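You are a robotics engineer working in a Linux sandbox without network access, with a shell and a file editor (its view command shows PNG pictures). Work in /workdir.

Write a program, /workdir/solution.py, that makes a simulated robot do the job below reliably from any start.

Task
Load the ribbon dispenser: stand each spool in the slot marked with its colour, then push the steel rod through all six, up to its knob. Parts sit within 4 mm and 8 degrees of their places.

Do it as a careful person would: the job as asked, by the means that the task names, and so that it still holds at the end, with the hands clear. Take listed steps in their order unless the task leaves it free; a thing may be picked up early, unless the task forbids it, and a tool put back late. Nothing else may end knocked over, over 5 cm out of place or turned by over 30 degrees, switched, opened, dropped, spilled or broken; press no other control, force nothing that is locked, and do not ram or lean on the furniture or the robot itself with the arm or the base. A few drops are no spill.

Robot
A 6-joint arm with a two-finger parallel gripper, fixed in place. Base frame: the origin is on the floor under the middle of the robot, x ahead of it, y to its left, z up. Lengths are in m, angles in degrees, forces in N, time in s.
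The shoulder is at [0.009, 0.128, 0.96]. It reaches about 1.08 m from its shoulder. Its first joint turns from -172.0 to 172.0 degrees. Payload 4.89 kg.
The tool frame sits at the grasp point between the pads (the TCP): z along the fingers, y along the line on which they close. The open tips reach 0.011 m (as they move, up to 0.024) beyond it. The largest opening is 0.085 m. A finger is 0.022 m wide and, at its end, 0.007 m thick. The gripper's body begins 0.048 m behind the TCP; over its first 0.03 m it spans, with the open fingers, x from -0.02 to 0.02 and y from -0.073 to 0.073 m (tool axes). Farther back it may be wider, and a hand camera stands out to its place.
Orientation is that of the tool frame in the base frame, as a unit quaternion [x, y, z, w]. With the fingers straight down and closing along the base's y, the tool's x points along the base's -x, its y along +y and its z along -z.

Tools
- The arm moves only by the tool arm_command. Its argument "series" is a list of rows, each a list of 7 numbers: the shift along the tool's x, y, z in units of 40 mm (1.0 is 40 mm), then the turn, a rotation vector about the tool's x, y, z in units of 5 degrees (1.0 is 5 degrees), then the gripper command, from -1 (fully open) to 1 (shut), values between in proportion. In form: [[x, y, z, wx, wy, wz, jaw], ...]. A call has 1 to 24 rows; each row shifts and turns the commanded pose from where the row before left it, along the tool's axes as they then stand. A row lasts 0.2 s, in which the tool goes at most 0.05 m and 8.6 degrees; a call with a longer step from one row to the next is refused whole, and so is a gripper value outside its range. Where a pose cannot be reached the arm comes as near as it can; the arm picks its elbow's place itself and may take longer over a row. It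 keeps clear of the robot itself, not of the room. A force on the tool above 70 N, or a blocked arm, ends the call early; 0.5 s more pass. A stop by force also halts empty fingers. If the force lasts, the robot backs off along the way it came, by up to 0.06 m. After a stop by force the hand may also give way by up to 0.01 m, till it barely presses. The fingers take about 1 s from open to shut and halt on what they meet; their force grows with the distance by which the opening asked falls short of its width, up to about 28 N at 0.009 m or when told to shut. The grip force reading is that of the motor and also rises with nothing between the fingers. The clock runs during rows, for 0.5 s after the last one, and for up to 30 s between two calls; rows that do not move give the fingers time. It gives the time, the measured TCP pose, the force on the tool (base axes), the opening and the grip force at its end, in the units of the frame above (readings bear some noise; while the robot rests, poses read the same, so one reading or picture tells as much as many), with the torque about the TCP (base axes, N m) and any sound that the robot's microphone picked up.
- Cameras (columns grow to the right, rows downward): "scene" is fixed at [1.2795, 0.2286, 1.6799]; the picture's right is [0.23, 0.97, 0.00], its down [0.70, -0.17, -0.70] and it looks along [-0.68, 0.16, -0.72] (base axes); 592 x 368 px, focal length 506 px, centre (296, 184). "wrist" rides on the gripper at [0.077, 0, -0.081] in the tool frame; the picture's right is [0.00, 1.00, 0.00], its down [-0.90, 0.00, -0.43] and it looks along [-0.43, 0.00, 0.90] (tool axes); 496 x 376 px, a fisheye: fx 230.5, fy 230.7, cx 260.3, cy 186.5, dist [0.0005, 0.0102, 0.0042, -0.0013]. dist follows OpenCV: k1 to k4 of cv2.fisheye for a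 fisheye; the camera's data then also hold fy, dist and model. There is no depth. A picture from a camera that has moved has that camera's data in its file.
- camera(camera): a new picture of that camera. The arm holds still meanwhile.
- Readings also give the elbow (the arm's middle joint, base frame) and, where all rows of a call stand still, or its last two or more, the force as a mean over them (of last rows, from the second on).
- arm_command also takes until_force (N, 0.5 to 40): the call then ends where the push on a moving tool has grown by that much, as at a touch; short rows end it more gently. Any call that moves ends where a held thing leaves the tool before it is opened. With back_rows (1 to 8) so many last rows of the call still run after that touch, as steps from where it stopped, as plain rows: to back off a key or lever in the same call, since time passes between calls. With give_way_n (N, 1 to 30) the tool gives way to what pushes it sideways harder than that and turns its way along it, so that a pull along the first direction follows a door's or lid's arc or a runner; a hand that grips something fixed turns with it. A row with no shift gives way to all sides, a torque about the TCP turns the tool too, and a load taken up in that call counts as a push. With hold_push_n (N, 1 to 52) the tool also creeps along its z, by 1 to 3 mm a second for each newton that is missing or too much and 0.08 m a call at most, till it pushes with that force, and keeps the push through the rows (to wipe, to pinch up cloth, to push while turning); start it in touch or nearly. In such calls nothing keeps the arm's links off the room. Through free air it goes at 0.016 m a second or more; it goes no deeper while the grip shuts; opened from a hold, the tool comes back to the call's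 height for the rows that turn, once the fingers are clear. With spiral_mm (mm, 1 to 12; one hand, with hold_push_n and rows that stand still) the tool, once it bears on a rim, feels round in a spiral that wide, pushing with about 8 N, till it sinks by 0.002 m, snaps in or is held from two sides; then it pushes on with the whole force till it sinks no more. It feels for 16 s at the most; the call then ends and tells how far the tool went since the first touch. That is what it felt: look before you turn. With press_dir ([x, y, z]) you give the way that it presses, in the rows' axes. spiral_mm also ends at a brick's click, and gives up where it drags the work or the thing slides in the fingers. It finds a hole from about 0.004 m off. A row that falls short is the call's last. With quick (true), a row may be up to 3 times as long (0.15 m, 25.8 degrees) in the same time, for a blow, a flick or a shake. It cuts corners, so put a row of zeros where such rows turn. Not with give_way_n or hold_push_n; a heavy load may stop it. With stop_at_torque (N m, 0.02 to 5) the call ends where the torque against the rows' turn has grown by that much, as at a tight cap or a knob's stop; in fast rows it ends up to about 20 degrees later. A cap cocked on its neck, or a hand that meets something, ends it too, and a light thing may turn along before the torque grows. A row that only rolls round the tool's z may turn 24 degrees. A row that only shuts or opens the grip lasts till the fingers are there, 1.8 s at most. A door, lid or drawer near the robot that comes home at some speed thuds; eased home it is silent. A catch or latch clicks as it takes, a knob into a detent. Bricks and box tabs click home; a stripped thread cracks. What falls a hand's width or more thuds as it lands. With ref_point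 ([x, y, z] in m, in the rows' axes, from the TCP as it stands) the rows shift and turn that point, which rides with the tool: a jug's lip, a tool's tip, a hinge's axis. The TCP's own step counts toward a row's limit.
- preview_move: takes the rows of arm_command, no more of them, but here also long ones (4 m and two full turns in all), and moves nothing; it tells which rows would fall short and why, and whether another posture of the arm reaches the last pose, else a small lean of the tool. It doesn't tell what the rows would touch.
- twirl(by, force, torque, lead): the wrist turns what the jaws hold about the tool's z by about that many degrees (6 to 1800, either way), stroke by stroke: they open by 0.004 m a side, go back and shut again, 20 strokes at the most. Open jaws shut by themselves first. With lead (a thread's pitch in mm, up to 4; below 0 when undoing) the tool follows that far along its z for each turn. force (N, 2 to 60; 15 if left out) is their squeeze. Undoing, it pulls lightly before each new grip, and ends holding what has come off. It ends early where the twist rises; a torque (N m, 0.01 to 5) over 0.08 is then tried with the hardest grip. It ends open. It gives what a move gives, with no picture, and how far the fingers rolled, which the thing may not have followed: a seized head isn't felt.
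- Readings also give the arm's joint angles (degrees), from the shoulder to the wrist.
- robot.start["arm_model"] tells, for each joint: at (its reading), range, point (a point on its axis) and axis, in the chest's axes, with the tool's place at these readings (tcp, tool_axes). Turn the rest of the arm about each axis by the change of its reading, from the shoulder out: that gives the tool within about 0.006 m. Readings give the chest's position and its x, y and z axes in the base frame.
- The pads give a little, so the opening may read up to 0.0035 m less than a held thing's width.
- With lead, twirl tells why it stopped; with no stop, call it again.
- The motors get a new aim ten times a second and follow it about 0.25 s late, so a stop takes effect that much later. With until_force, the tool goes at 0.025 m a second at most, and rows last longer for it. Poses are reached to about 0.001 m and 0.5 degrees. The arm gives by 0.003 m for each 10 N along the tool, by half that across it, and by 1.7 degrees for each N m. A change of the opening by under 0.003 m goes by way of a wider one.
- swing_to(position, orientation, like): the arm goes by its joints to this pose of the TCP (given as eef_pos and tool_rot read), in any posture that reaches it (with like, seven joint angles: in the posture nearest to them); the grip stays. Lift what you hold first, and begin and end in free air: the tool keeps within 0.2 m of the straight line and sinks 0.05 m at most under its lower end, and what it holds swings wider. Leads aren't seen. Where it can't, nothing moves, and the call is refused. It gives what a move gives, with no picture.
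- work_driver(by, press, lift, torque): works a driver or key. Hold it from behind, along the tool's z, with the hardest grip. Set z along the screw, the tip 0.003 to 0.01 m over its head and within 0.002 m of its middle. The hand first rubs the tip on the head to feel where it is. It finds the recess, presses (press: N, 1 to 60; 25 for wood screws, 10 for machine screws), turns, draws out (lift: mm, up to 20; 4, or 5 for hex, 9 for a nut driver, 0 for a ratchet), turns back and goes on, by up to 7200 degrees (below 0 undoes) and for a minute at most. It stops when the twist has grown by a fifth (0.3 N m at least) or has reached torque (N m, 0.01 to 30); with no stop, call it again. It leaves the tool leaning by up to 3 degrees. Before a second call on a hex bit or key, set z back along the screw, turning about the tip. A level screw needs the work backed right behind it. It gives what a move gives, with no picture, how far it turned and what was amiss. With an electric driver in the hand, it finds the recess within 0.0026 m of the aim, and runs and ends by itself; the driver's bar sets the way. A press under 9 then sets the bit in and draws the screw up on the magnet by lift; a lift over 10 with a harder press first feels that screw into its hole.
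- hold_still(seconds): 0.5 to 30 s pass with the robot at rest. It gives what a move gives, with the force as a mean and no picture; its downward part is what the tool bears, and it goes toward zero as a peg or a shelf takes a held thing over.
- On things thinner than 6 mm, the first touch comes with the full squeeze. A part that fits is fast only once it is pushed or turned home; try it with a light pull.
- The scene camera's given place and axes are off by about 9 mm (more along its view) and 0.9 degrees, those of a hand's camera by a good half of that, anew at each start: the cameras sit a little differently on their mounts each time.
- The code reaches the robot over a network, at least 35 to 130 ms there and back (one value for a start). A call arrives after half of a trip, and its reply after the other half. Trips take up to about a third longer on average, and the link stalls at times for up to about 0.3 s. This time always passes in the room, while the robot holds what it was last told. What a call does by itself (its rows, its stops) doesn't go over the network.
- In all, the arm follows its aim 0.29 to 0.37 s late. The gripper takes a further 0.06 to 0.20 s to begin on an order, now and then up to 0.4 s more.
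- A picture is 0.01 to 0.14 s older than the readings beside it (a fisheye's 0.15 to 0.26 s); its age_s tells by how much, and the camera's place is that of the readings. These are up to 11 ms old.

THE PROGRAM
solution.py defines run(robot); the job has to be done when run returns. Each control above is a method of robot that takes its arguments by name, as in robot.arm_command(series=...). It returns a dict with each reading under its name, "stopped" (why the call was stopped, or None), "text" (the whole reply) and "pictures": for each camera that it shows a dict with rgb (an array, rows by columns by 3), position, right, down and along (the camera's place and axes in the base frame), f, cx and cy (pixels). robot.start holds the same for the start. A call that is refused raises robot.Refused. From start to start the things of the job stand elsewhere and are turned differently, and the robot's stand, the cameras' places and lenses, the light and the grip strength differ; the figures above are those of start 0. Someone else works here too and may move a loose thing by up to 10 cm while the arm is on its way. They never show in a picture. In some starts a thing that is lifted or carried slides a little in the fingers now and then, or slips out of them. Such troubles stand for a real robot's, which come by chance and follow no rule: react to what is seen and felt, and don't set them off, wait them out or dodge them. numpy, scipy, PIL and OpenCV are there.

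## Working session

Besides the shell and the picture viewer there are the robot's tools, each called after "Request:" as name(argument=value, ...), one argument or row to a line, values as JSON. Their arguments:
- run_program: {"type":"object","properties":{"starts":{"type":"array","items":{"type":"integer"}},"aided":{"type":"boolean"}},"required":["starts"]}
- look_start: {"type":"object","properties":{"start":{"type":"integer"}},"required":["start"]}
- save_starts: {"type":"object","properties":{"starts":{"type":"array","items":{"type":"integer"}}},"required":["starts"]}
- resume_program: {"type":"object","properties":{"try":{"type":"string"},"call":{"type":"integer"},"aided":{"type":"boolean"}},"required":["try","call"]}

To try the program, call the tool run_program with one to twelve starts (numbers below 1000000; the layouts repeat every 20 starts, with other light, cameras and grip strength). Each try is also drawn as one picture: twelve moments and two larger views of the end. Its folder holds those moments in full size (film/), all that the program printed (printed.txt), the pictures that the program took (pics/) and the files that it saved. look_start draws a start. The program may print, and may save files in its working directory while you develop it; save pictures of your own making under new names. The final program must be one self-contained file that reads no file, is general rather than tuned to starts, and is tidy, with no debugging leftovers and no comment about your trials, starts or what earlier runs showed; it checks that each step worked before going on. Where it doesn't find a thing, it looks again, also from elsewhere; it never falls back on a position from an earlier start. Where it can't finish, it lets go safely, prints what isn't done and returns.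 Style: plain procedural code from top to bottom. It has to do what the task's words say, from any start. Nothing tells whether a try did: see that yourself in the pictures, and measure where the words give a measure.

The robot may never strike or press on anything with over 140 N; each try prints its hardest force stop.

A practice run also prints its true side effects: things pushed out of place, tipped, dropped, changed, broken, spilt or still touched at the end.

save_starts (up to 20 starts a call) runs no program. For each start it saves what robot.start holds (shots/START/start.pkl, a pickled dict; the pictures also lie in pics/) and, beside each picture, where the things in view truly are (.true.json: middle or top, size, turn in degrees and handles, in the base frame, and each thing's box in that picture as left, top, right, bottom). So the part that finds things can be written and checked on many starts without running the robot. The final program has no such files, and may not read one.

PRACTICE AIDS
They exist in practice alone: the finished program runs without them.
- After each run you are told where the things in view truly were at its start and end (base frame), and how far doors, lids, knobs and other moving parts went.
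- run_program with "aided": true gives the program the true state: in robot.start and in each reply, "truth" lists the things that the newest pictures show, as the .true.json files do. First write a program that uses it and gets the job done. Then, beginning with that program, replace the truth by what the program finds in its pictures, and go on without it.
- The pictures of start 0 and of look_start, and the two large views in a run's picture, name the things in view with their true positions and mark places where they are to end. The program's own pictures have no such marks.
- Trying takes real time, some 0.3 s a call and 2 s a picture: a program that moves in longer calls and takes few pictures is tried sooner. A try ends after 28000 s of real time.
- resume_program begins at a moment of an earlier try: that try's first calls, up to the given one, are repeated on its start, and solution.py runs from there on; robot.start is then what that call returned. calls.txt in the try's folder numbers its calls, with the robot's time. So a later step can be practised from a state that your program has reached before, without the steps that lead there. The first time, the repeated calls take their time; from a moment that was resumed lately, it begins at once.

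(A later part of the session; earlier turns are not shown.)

View /tmp/sc0.png

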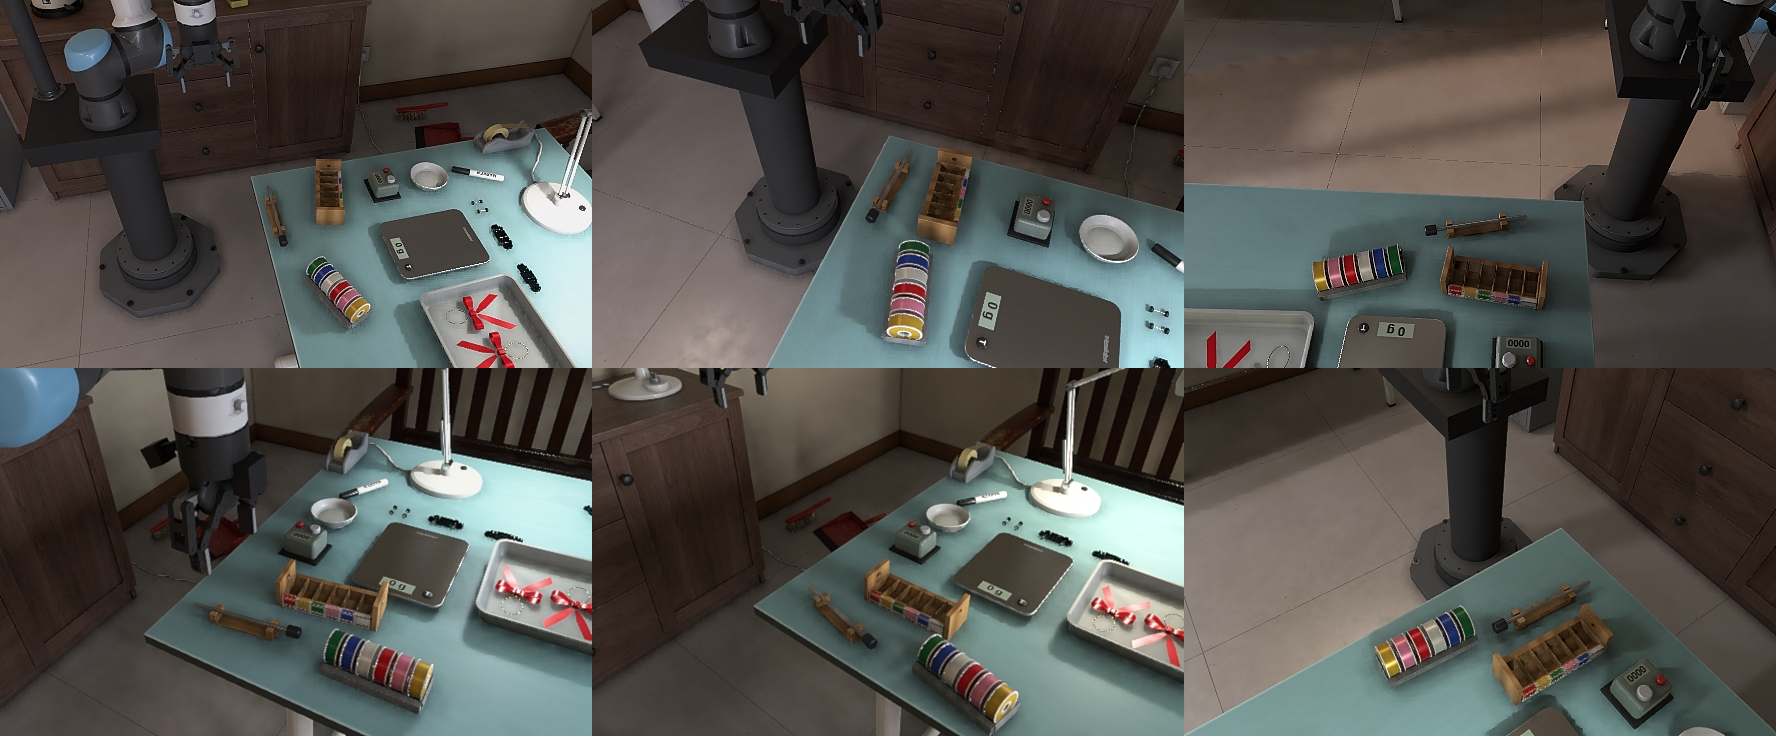

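View /tmp/sc6.png

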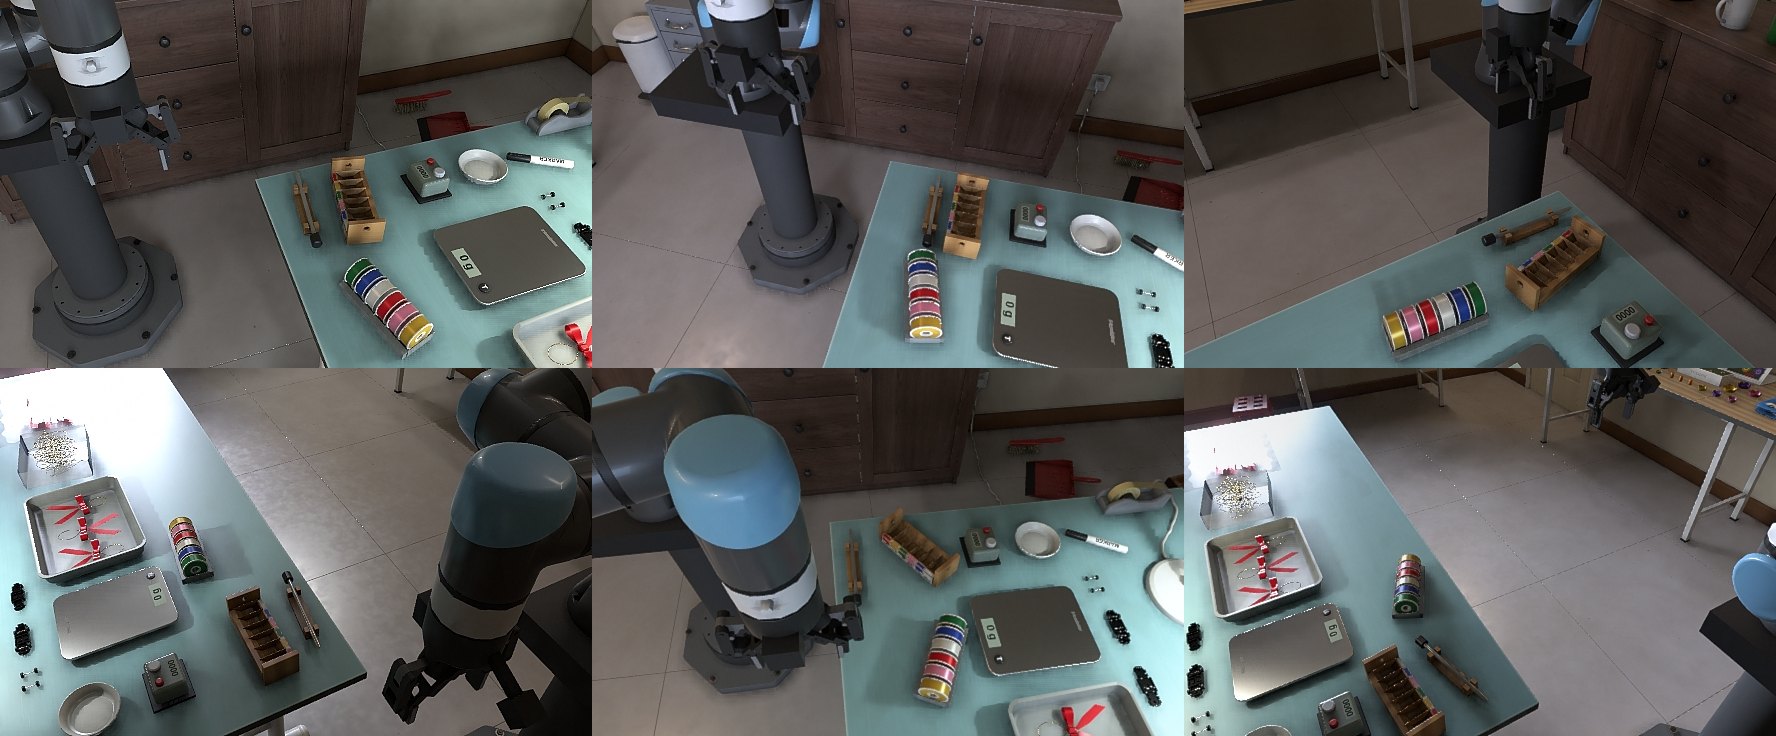

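View /tmp/sc12.png

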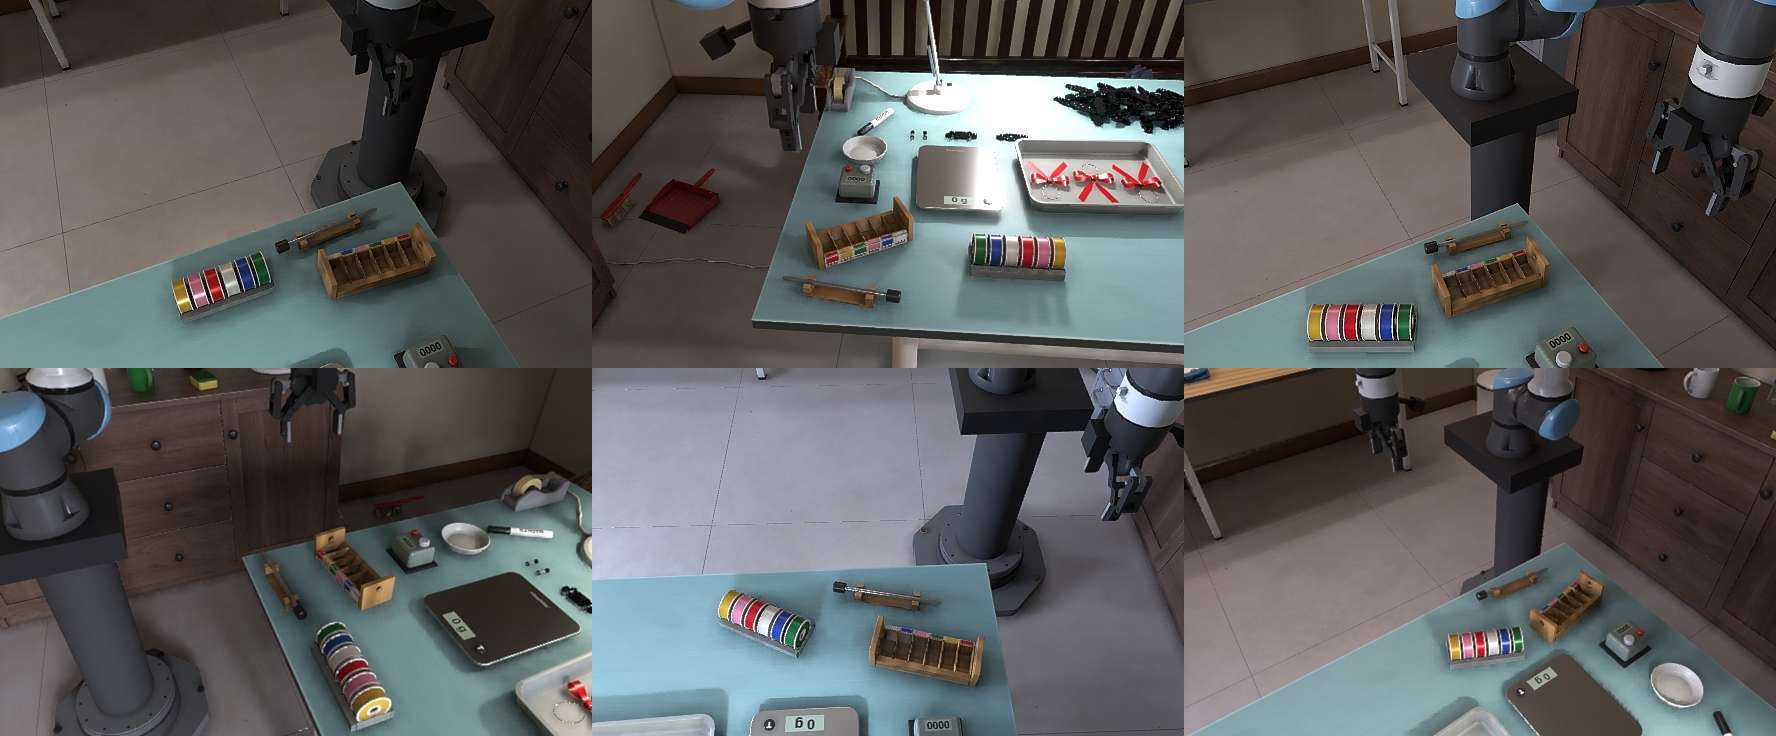

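Request:
look_start(
  start=3,
)

```text
t: 0.0
eef_pos: [0.5065, 0.3913, 0.9655]
tool_rot: [0.0, 1.0, 0.0, 0.0]
ft_force: [-0.2, -0.2, -0.2]
torque: [-0.03, 0.0, 0.05]
finger_gap: 0.0849
grip_force: 0.0
joint angles: [28.2, 16.5, 0.0, 97.6, 114.1, 90.0, 28.2]
elbow: [0.1652, 0.0633, 1.3677]
chest position: [-0.0, 0.0001, 0.9601]
chest axes: [[1.0, -0.0004, 0.0], [0.0004, 1.0, 0.0], [0.0, 0.0, 1.0]]
pictures: runs/002_start3/pics/000_scene.png, runs/002_start3/pics/000_wrist.png
```

```bash
cd /workdir; python -c "
import cv2,numpy as np
a=cv2.imread('runs/002_start3/pics/000_scene.png');b=cv2.imread('runs/002_start3/pics/000_wrist.png')
a=np.vstack([a,np.zeros((8,592,3),np.uint8)])
cv2.imwrite('/tmp/v.png',cv2.resize(np.hstack([a,b]),None,fx=1.7,fy=1.7,interpolation=cv2.INTER_CUBIC))
a=cv2.imread('shots/13/pics/000_scene.png')[180:330,180:490]
cv2.imwrite('/tmp/v2.png',cv2.resize(a,None,fx=5,fy=5,interpolation=cv2.INTER_CUBIC))
"
```

```text
(no output)
```

View /tmp/v.png

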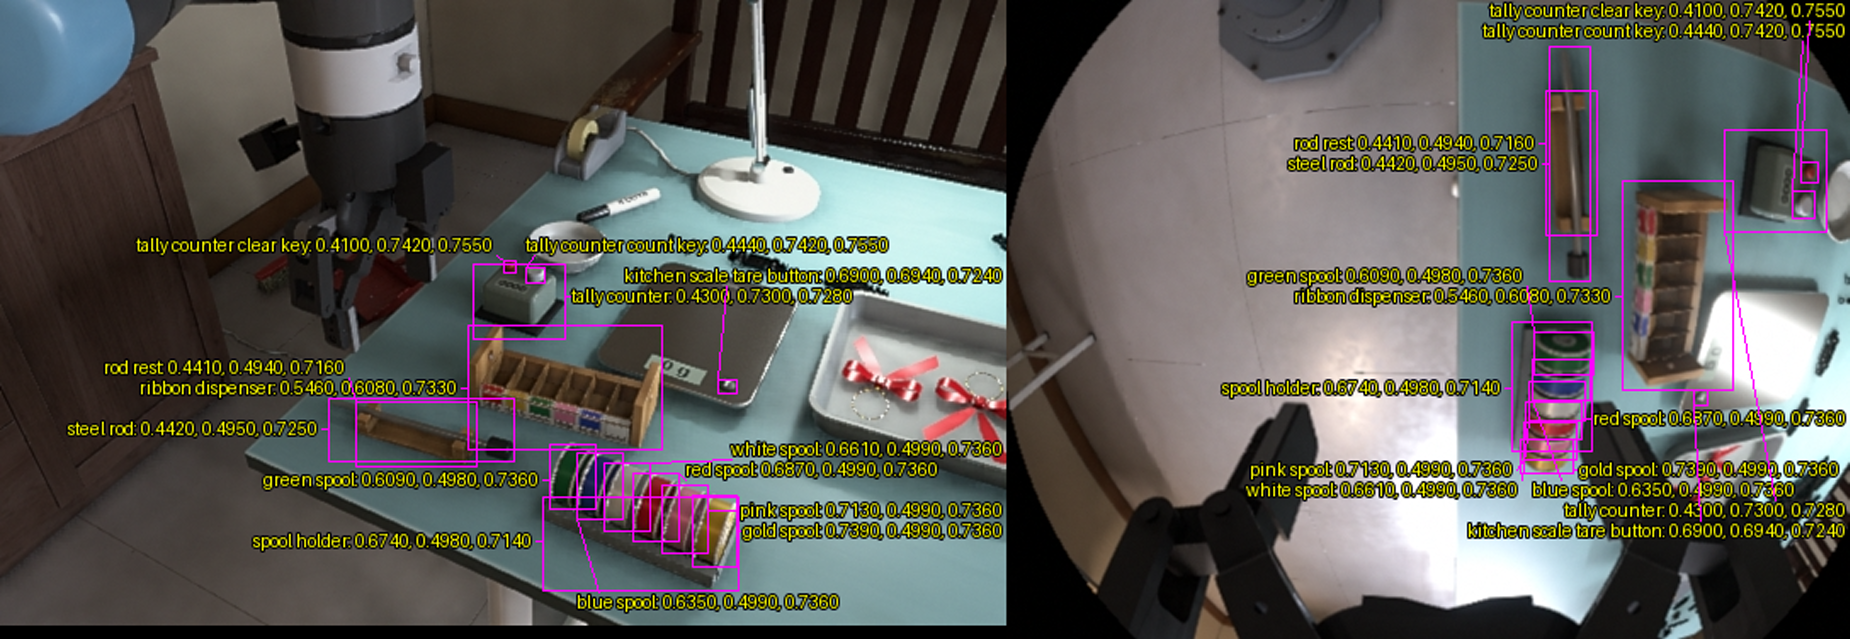

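View /tmp/v2.png

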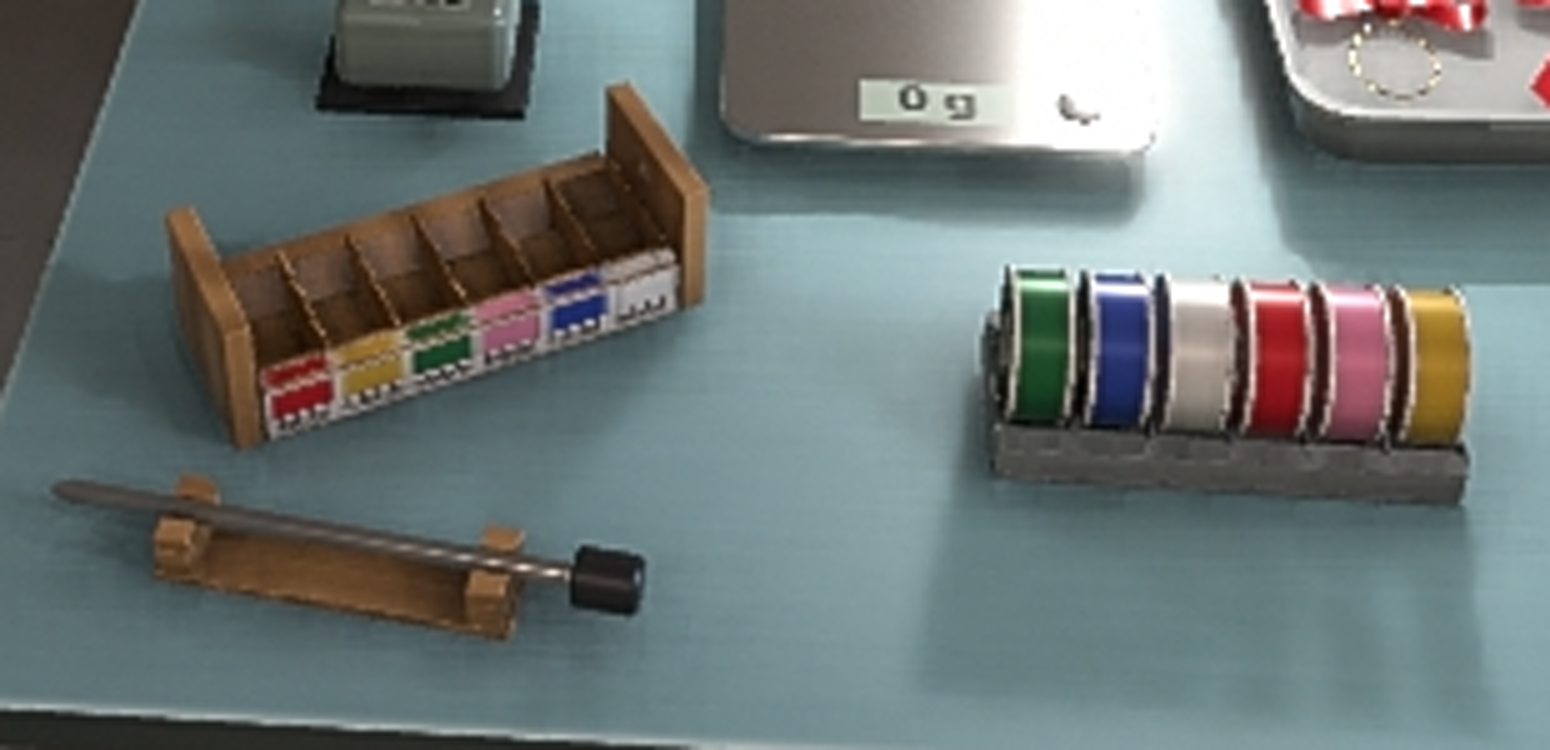

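```bash
cd /workdir; python -c "
import pickle
for s in range(0,20,3):
    d=pickle.load(open(f'shots/{s}/start.pkl','rb'));w=d['pictures']['wrist']
    print({k:v for k,v in w.items() if k!='rgb'}, w['position']-d['eef_pos'])
"
mkdir -p dev; cat > dev/mv.py <<'E'
import numpy as np, cv2, pickle
from scipy.spatial.transform import Rotation as Rot
S={}
def note(r):
    S['r']=r; S['p']=np.array(r['eef_pos']); S['R']=Rot.from_quat(r['tool_rot']).as_matrix(); return r
def Rz(a): return Rot.from_euler('z',a,degrees=True).as_matrix()
def Ry(a): return Rot.from_euler('y',a,degrees=True).as_matrix()
def Rx(a): return Rot.from_euler('x',a,degrees=True).as_matrix()
def down(yaw,pitch=0): return Rz(yaw)@np.diag([-1.,1,-1])@Ry(pitch)
def go(robot,p,R,jaw=None,step=0.04,**kw):
    if jaw is not None: S['jaw']=jaw
    p=np.array(p,float)
    p0,R0=S['p'],S['R']
    rv=Rot.from_matrix(R0.T@R).as_rotvec(degrees=True)
    n=int(max(1,np.ceil(np.linalg.norm(p-p0)/step),np.ceil(np.linalg.norm(rv)/8)))
    rows=[];Rc=R0
    for i in range(n):
        rows.append([*(Rc.T@(p-p0)/n/0.04),*(rv/n/5),S['jaw']]); Rc=Rc@Rot.from_rotvec(rv/n,degrees=True).as_matrix()
    rows=[[float(v) for v in r] for r in rows]
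    for i in range(0,n,24):
        r=note(robot.arm_command(series=rows[i:i+24],**kw))
        if r['stopped']: print('stopped',r['stopped']);break
    print('go err',np.round((S['p']-p)*1000,1),np.round(Rot.from_matrix(S['R']@R.T).as_rotvec(degrees=True),2),r['ft_force'],r['finger_gap'],r['grip_force'],r['t'],list(r.get('pictures',{})))
    return r
E
cat dev/mv.py > solution.py; cat >> solution.py <<'E'
def run(robot):
    note(robot.start); S['jaw']=-1
    T={t['name']:t for t in robot.start['truth']}
    print(T['ribbon dispenser'])
    log=[]
    def shot():
        r=robot.camera(camera='wrist'); print(r.keys(), r['text']) if not log else None; log.append((S['r'],r))
    d=T['ribbon dispenser']; c=np.array(d['centre']); y=d['yaw']
    def view(c,yaw,pitch,dist):
        R=down(yaw,pitch); al=R@np.array([-.43,0,.903]); cam=c-al*dist
        go(robot,cam-R@np.array([.077,0,-.081]),R); shot()
    view(c,y,25,0.3); print(S['r']['text'])
    view(c,y,25,0.18)
    view(c,y,0,0.18)
    view(c,y+90,0,0.18)
    view(c,y+90,0,0.13)
    view(c,y+90,-25,0.16)
    view(c,y+90,25,0.17)
    view(c,y+170,0,0.18)
    view(c+Rz(y)@[0.09,0,0],y+170,-30,0.14)
    view(c,y+90,0,0.2)
    view(c,y,0,0.2)
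    view(c-Rz(y)@[0.09,0,0],y,-30,0.14)
    view(c,y-90,0,0.18)
    view(c,y-90,0,0.13)
    view(c,y-90,0,0.2)
    h=(np.array(T['gold spool']['centre'])+T['green spool']['centre'])/2; y=T['gold spool']['yaw']+90
    view(h,y,0,0.18)
    view(h,y+90,0,0.16)
    view(h,y+90,-25,0.16)
    view(h,y+160,-25,0.2)
    h=np.array(T['steel rod']['centre']); y=T['steel rod']['yaw']+90
    view(h,y+90,0,0.2)
    view(h,y+90,0,0.15)
    view(h,y,0,0.18)
    for j in (0,1):
        note(robot.arm_command(series=[[0,0,0,0,0,0,j]])); print(S['r']['text']); shot()
    pickle.dump(log,open('log.pkl','wb'))
E
```

```text
{'position': array([0.2839, 0.2652, 1.1404]), 'right': array([1.4e-03, 1.0e+00, 2.0e-04]), 'down': array([ 0.9029, -0.0014,  0.43  ]), 'along': array([ 4.300e-01, -5.000e-04, -9.029e-01]), 'f': 230.5, 'cx': 260.3, 'cy': 186.5, 'fy': 230.7, 'dist': array([ 0.0005,  0.0102,  0.0042, -0.0013]), 'model': 'fisheye', 'age_s': 0.241} [-7.77e-02 -1.00e-04  8.16e-02]
{'position': array([0.4302, 0.3902, 1.0469]), 'right': array([-6.e-04,  1.e+00,  9.e-04]), 'down': array([9.032e-01, 1.000e-04, 4.292e-01]), 'along': array([ 0.4292,  0.0011, -0.9032]), 'f': 230.5, 'cx': 260.3, 'cy': 186.5, 'fy': 230.7, 'dist': array([ 0.0005,  0.0102,  0.0042, -0.0013]), 'model': 'fisheye', 'age_s': 0.234} [-0.0763 -0.0011  0.0814]
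{'position': array([0.4305, 0.2361, 1.065 ]), 'right': array([-1.e-04,  1.e+00, -6.e-04]), 'down': array([9.023e-01, 3.000e-04, 4.312e-01]), 'along': array([ 4.312e-01, -5.000e-04, -9.023e-01]), 'f': 230.5, 'cx': 260.3, 'cy': 186.5, 'fy': 230.7, 'dist': array([ 0.0005,  0.0102,  0.0042, -0.0013]), 'model': 'fisheye', 'age_s': 0.222} [-0.0774 -0.001   0.0813]
{'position': array([-0.0857,  0.4615,  1.0756]), 'right': array([8.e-04, 1.e+00, 5.e-04]), 'down': array([ 0.9032, -0.001 ,  0.4292]), 'along': array([ 4.292e-01,  1.000e-04, -9.032e-01]), 'f': 230.5, 'cx': 260.3, 'cy': 186.5, 'fy': 230.7, 'dist': array([ 0.0005,  0.0102,  0.0042, -0.0013]), 'model': 'fisheye', 'age_s': 0.213} [-0.078   0.0001  0.0814]
{'position': array([0.2729, 0.4143, 1.0775]), 'right': array([0.0016, 1.    , 0.0011]), 'down': array([ 0.903 , -0.0019,  0.4297]), 'along': array([ 4.297e-01,  4.000e-04, -9.030e-01]), 'f': 230.5, 'cx': 260.3, 'cy': 186.5, 'fy': 230.7, 'dist': array([ 0.0005,  0.0102,  0.0042, -0.0013]), 'model': 'fisheye', 'age_s': 0.187} [-0.0769  0.0009  0.0812]
{'position': array([0.172 , 0.4851, 1.0647]), 'right': array([-1.7e-03,  1.0e+00,  4.0e-04]), 'down': array([0.9024, 0.0013, 0.4308]), 'along': array([ 0.4308,  0.0011, -0.9024]), 'f': 230.5, 'cx': 260.3, 'cy': 186.5, 'fy': 230.7, 'dist': array([ 0.0005,  0.0102,  0.0042, -0.0013]), 'model': 'fisheye', 'age_s': 0.185} [-0.077   0.0007  0.0813]
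{'position': array([0.4096, 0.411 , 1.1322]), 'right': array([0.0014, 1.    , 0.0012]), 'down': array([ 0.9028, -0.0018,  0.4301]), 'along': array([ 4.301e-01,  5.000e-04, -9.028e-01]), 'f': 230.5, 'cx': 260.3, 'cy': 186.5, 'fy': 230.7, 'dist': array([ 0.0005,  0.0102,  0.0042, -0.0013]), 'model': 'fisheye', 'age_s': 0.221} [-0.0774  0.0008  0.0815]
```

Request:
run_program(
  starts=[15],
  aided=true,
)

```text
start 15: the program ran to its end; ended at 55 s after 48 calls; force stops 0; side effects: none; picture: runs/003_start15/film.png
truly, at the start (base frame, m): ribbon dispenser middle [0.337, 0.536, 0.733], turned 7.0 degrees; red spool middle [0.574, 0.426, 0.736], turned -90.0 degrees; gold spool middle [0.626, 0.425, 0.736], turned -90.0 degrees; green spool middle [0.496, 0.426, 0.736], turned -90.0 degrees; pink spool middle [0.6, 0.426, 0.736], turned -90.0 degrees; blue spool middle [0.522, 0.426, 0.736], turned -90.0 degrees; white spool middle [0.548, 0.426, 0.736], turned -90.0 degrees; steel rod middle [0.324, 0.396, 0.725], turned -87.0 degrees; rod rest middle [0.323, 0.395, 0.716], turned 3.0 degrees; tally counter clear key middle [0.31, 0.692, 0.755], slid to -0.0 (shut 0.0, open 0.005); tally counter count key middle [0.344, 0.692, 0.755], slid to -0.0 (shut 0.0, open 0.005); tally counter middle [0.33, 0.68, 0.728], turned 180.0 degrees; spool holder middle [0.561, 0.425, 0.714], turned 0.0 degrees; small dish middle [0.33, 0.81, 0.718], turned 180.0 degrees
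truly, at the end (base frame, m): ribbon dispenser middle [0.337, 0.536, 0.733], turned 7.0 degrees; red spool middle [0.574, 0.426, 0.736], turned -90.0 degrees; gold spool middle [0.626, 0.425, 0.736], turned -90.0 degrees; green spool middle [0.496, 0.426, 0.736], turned -90.0 degrees; pink spool middle [0.6, 0.426, 0.736], turned -90.0 degrees; blue spool middle [0.522, 0.426, 0.736], turned -90.0 degrees; white spool middle [0.548, 0.426, 0.736], turned -90.0 degrees; steel rod middle [0.324, 0.396, 0.725], turned -87.0 degrees; rod rest middle [0.323, 0.395, 0.716], turned 3.0 degrees; spool holder middle [0.561, 0.425, 0.714], turned 0.0 degrees; tally counter middle [0.33, 0.68, 0.728], turned 180.0 degrees; tally counter clear key middle [0.31, 0.692, 0.755], slid to -0.0 (shut 0.0, open 0.005); tally counter count key middle [0.344, 0.692, 0.755], slid to -0.0 (shut 0.0, open 0.005); kitchen scale tare button middle [0.59, 0.644, 0.724], slid to -0.0 (shut 0.0, open 0.002); kitchen scale middle [0.535, 0.73, 0.714], turned 0.0 degrees; small dish middle [0.33, 0.81, 0.718], turned 180.0 degrees
truly, parts that move: tally counter clear key slides from 0 (shut) to 5 (open) mm: -0 at the start, -0 to -0 on the way, -0 at the end; tally counter count key slides from 0 (shut) to 5 (open) mm: -0 at the start, -0 to -0 on the way, -0 at the end; kitchen scale tare button slides from 0 (shut) to 2 (open) mm: -0 at the start, -0 to -0 on the way, -0 at the end
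51 0.0 3.1 []
go err [-0.9  0.2 -0.4] [ 0.11  0.01 -0.  ] [0.1, 0.4, 0.3] 0.0851 0.1 5.0 []
go err [ 0.4 -0.3 -1.1] [-0.16 -0.01  0.06] [0.1, -0.7, 0.0] 0.0851 0.0 8.4 []
go err [ 0.6 -0.   0.2] [-0.09  0.08  0.06] [0.5, 0.4, 0.0] 0.0851 0.0 9.7 []
go err [-0.2 -0.   0.4] [ 0.05 -0.2  -0.07] [-0.1, 1.0, -0.7] 0.0851 0.0 11.5 []
go err [-0.6  0.1 -0.2] [-0.06  0.27  0.25] [-0.1, 0.2, -0.2] 0.0851 0.1 13.9 []
go err [0.3 0.7 0.3] [-0.12 -0.34 -0.21] [0.3, 0.9, -1.4] 0.0851 0.2 17.0 []
go err [-0.2 -0.6 -0.5] [0.04 0.27 0.02] [0.5, 0.1, -0.5] 0.0851 0.1 18.7 []
go err [-0.1  0.5 -0.4] [ 0.26 -0.23 -0.11] [0.0, 0.2, 0.2] 0.0851 0.1 21.8 []
go err [ 0.   0.1 -0.5] [ 0.    0.   -0.12] [0.4, 0.1, 1.0] 0.0851 0.0 25.2 []
go err [-0.2 -0.8  2.1] [ 0.26  0.16 -0.04] [0.4, 0.3, 0.9] 0.0851 0.1 26.9 []
go err [ 0.4  0.7 -1.5] [-0.32 -0.02 -0.03] [0.3, 0.2, -0.4] 0.0851 0.0 30.2 []
go err [-0.7  0.9 -0.2] [-0.32 -0.02 -0.03] [-0.3, 1.2, -0.4] 0.0851 0.1 31.6 []
go err [-0.4 -1.3 -0.1] [ 0.18 -0.31 -0.03] [0.6, 0.4, 0.3] 0.0851 0.1 33.0 []
go err [ 0.9  1.5 -0.2] [0.   0.34 0.23] [-0.1, -0.1, -0.8] 0.0851 0.1 36.1 []
go err [ 0.2  0.1 -0.9] [-0.16  0.   -0.08] [0.1, 0.2, -0.8] 0.0851 0.0 39.4 []
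go err [-0.2 -0.   0.4] [ 0.24 -0.27  0.11] [0.5, 0.7, 0.6] 0.0851 0.1 41.2 []
go err [ 0.2 -1.1 -0.6] [-0.06  0.23 -0.15] [1.3, 0.4, 0.5] 0.0851 0.1 43.9 []
go err [1.  0.3 0.1] [ 0.16  0.   -0.  ] [0.0, 0.5, -0.1] 0.0851 0.0 46.6 []
go err [-0.5  0.  -0.4] [-0.    0.16  0.08] [0.4, 0.3, -0.6] 0.0851 0.0 48.0 []
go err [-0.3  0.7 -0.1] [ 0.12 -0.34 -0.02] [0.2, -0.8, -0.2] 0.0851 0.1 51.3 []
t: 53.0
eef_pos: [0.3232, 0.3967, 0.8066]
tool_rot: [-0.026, 1.0, 0.001, 0.003]
ft_force: [0.0, 0.1, -0.3]
mean force: [0.06, -0.08, -0.06]
torque: [0.01, 0.0, 0.01]
finger_gap: 0.0427
grip_force: 0.1
joint angles: [40.1, 17.2, 0.0, 127.0, 144.6, 90.1, 37.1]
elbow: [0.1506, 0.0848, 1.3648]
joints allow a turn about the tool's z of: [130.0, -210.0]
chest position: [-0.0, -0.0, 0.9598]
chest axes: [[1.0, 0.0, 0.0], [0.0, 1.0, 0.0], [0.0, 0.0, 1.0]]
t: 55.0
eef_pos: [0.3232, 0.3967, 0.8066]
tool_rot: [-0.026, 1.0, 0.001, 0.003]
ft_force: [0.2, 0.5, -0.3]
mean force: [0.11, -0.25, -0.05]
torque: [0.01, 0.0, 0.01]
finger_gap: 0.0002
grip_force: 18.0
joint angles: [40.1, 17.2, 0.0, 127.0, 144.6, 90.1, 37.1]
elbow: [0.1506, 0.0848, 1.3648]
joints allow a turn about the tool's z of: [130.0, -210.0]
chest position: [-0.0, -0.0, 0.9598]
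chest axes: [[1.0, 0.0, 0.0], [0.0, 1.0, 0.0], [0.0, 0.0, 1.0]]
```

```bash
cd /workdir; ls runs/003_start15 runs/003_start15/pics | head -60; head -40 runs/003_start15/printed.txt | cut -c1-400; cat > dev/mont.py <<'E'
import sys,cv2,numpy as np
def mont(ims,out,cols=4,s=1.0):
    h=max(i.shape[0] for i in ims);w=max(i.shape[1] for i in ims)
    L=[]
    for k,i in enumerate(ims):
        z=np.zeros((h,w,3),np.uint8);z[:i.shape[0],:i.shape[1]]=i
        z=cv2.resize(z,None,fx=s,fy=s,interpolation=cv2.INTER_CUBIC if s>1 else cv2.INTER_AREA);cv2.putText(z,str(k),(3,16),0,0.6,(0,255,255),1);L.append(z)
    while len(L)%cols:L.append(L[0]*0)
    cv2.imwrite(out,np.vstack([np.hstack(L[i:i+cols]) for i in range(0,len(L),cols)]))
if __name__=='__main__':
    mont([cv2.imread(f) for f in sys.argv[4:]],sys.argv[1],int(sys.argv[2]),float(sys.argv[3]))
E
python dev/mont.py /tmp/v.png 4 1 $(ls runs/003_start15/pics/*wrist.png | sed -n 2,13p); python dev/mont.py /tmp/v2.png 4 1 $(ls runs/003_start15/pics/*wrist.png | sed -n 14,25p)
```

```text
runs/003_start15:
calls.txt
film
film.png
log.pkl
pics
printed.txt
solution.py

runs/003_start15/pics:
000_scene.json
000_scene.png
000_wrist.json
000_wrist.png
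002_wrist.json
002_wrist.png
004_wrist.json
004_wrist.png
007_wrist.json
007_wrist.png
009_wrist.json
009_wrist.png
011_wrist.json
011_wrist.png
014_wrist.json
014_wrist.png
016_wrist.json
016_wrist.png
019_wrist.json
019_wrist.png
021_wrist.json
021_wrist.png
023_wrist.json
023_wrist.png
026_wrist.json
026_wrist.png
028_wrist.json
028_wrist.png
031_wrist.json
031_wrist.png
033_wrist.json
033_wrist.png
035_wrist.json
035_wrist.png
038_wrist.json
038_wrist.png
040_wrist.json
040_wrist.png
043_wrist.json
043_wrist.png
045_wrist.json
045_wrist.png
048_wrist.json
048_wrist.png
050_wrist.json
050_wrist.png
052_wrist.json
052_wrist.png
055_wrist.json
055_wrist.png
{'name': 'ribbon dispenser', 'centre': [0.337, 0.536, 0.733], 'size': [0.18, 0.068, 0.056], 'yaw': 7.0, 'tilt': 0, 'foot_top_z': [0.705, 0.761]}
go err [-0.1  0.7 -1. ] [0.03 0.01 0.04] [1.9, 0.1, -0.5] 0.0851 0.1 1.6 []
dict_keys(['stopped', 'text', 'taken', 'truth', 'pictures']) taken
t: 1.6
eef_pos: [0.3698, 0.5407, 0.9261]
tool_rot: [-0.06, 0.974, -0.013, -0.216]
ft_force: [1.9, 0.1, -0.5]
torque: [0.03, 0.01, -0.02]
finger_gap: 0.0851
grip_force: 0.1
joint angles: [42.2, 30.9, 0.0, 80.7, 90.6, 75.9, 32.6]
elbow: [0.2167, 0.1501, 1.3247]
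joints allow a turn about the tool's z of: [140.0, -200.0]
chest position: [0.0001, -0.0, 0.9598]
chest axes: [[1.0, -0.0001, -0.0001], [0.0001, 1.0, 0.0], [0.0001, 0.0, 1.0]]
go err [ 0.3 -0.9  1.4] [ 0.01 -0.02 -0.08] [0.6, 0.2, -0.5] 0.0851 0.0 3.1 []
go err [-0.9  0.2 -0.4] [ 0.11  0.01 -0.  ] [0.1, 0.4, 0.3] 0.0851 0.1 5.0 []
go err [ 0.4 -0.3 -1.1] [-0.16 -0.01  0.06] [0.1, -0.7, 0.0] 0.0851 0.0 8.4 []
go err [ 0.6 -0.   0.2] [-0.09  0.08  0.06] [0.5, 0.4, 0.0] 0.0851 0.0 9.7 []
go err [-0.2 -0.   0.4] [ 0.05 -0.2  -0.07] [-0.1, 1.0, -0.7] 0.0851 0.0 11.5 []
go err [-0.6  0.1 -0.2] [-0.06  0.27  0.25] [-0.1, 0.2, -0.2] 0.0851 0.1 13.9 []
go err [0.3 0.7 0.3] [-0.12 -0.34 -0.21] [0.3, 0.9, -1.4] 0.0851 0.2 17.0 []
go err [-0.2 -0.6 -0.5] [0.04 0.27 0.02] [0.5, 0.1, -0.5] 0.0851 0.1 18.7 []
go err [-0.1  0.5 -0.4] [ 0.26 -0.23 -0.11] [0.0, 0.2, 0.2] 0.0851 0.1 21.8 []
go err [ 0.   0.1 -0.5] [ 0.    0.   -0.12] [0.4, 0.1, 1.0] 0.0851 0.0 25.2 []
go err [-0.2 -0.8  2.1] [ 0.26  0.16 -0.04] [0.4, 0.3, 0.9] 0.0851 0.1 26.9 []
go err [ 0.4  0.7 -1.5] [-0.32 -0.02 -0.03] [0.3, 0.2, -0.4] 0.0851 0.0 30.2 []
go err [-0.7  0.9 -0.2] [-0.32 -0.02 -0.03] [-0.3, 1.2, -0.4] 0.0851 0.1 31.6 []
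go err [-0.4 -1.3 -0.1] [ 0.18 -0.31 -0.03] [0.6, 0.4, 0.3] 0.0851 0.1 33.0 []
go err [ 0.9  1.5 -0.2] [0.   0.34 0.23] [-0.1, -0.1, -0.8] 0.0851 0.1 36.1 []
go err [ 0.2  0.1 -0.9] [-0.16  0.   -0.08] [0.1, 0.2, -0.8] 0.0851 0.0 39.4 []
go err [-0.2 -0.   0.4] [ 0.24 -0.27  0.11] [0.5, 0.7, 0.6] 0.0851 0.1 41.2 []
go err [ 0.2 -1.1 -0.6] [-0.06  0.23 -0.15] [1.3, 0.4, 0.5] 0.0851 0.1 43.9 []
go err [1.  0.3 0.1] [ 0.16  0.   -0.  ] [0.0, 0.5, -0.1] 0.0851 0.0 46.6 []
go err [-0.5  0.  -0.4] [-0.    0.16  0.08] [0.4, 0.3, -0.6] 0.0851 0.0 48.0 []
go err [-0.3  0.7 -0.1] [ 0.12 -0.34 -0.02] [0.2, -0.8, -0.2] 0.0851 0.1 51.3 []
t: 53.0
eef_pos: [0.3232, 0.3967, 0.8066]
tool_rot: [-0.026, 1.0, 0.001, 0.003]
ft_force: [0.0, 0.1, -0.3]
```

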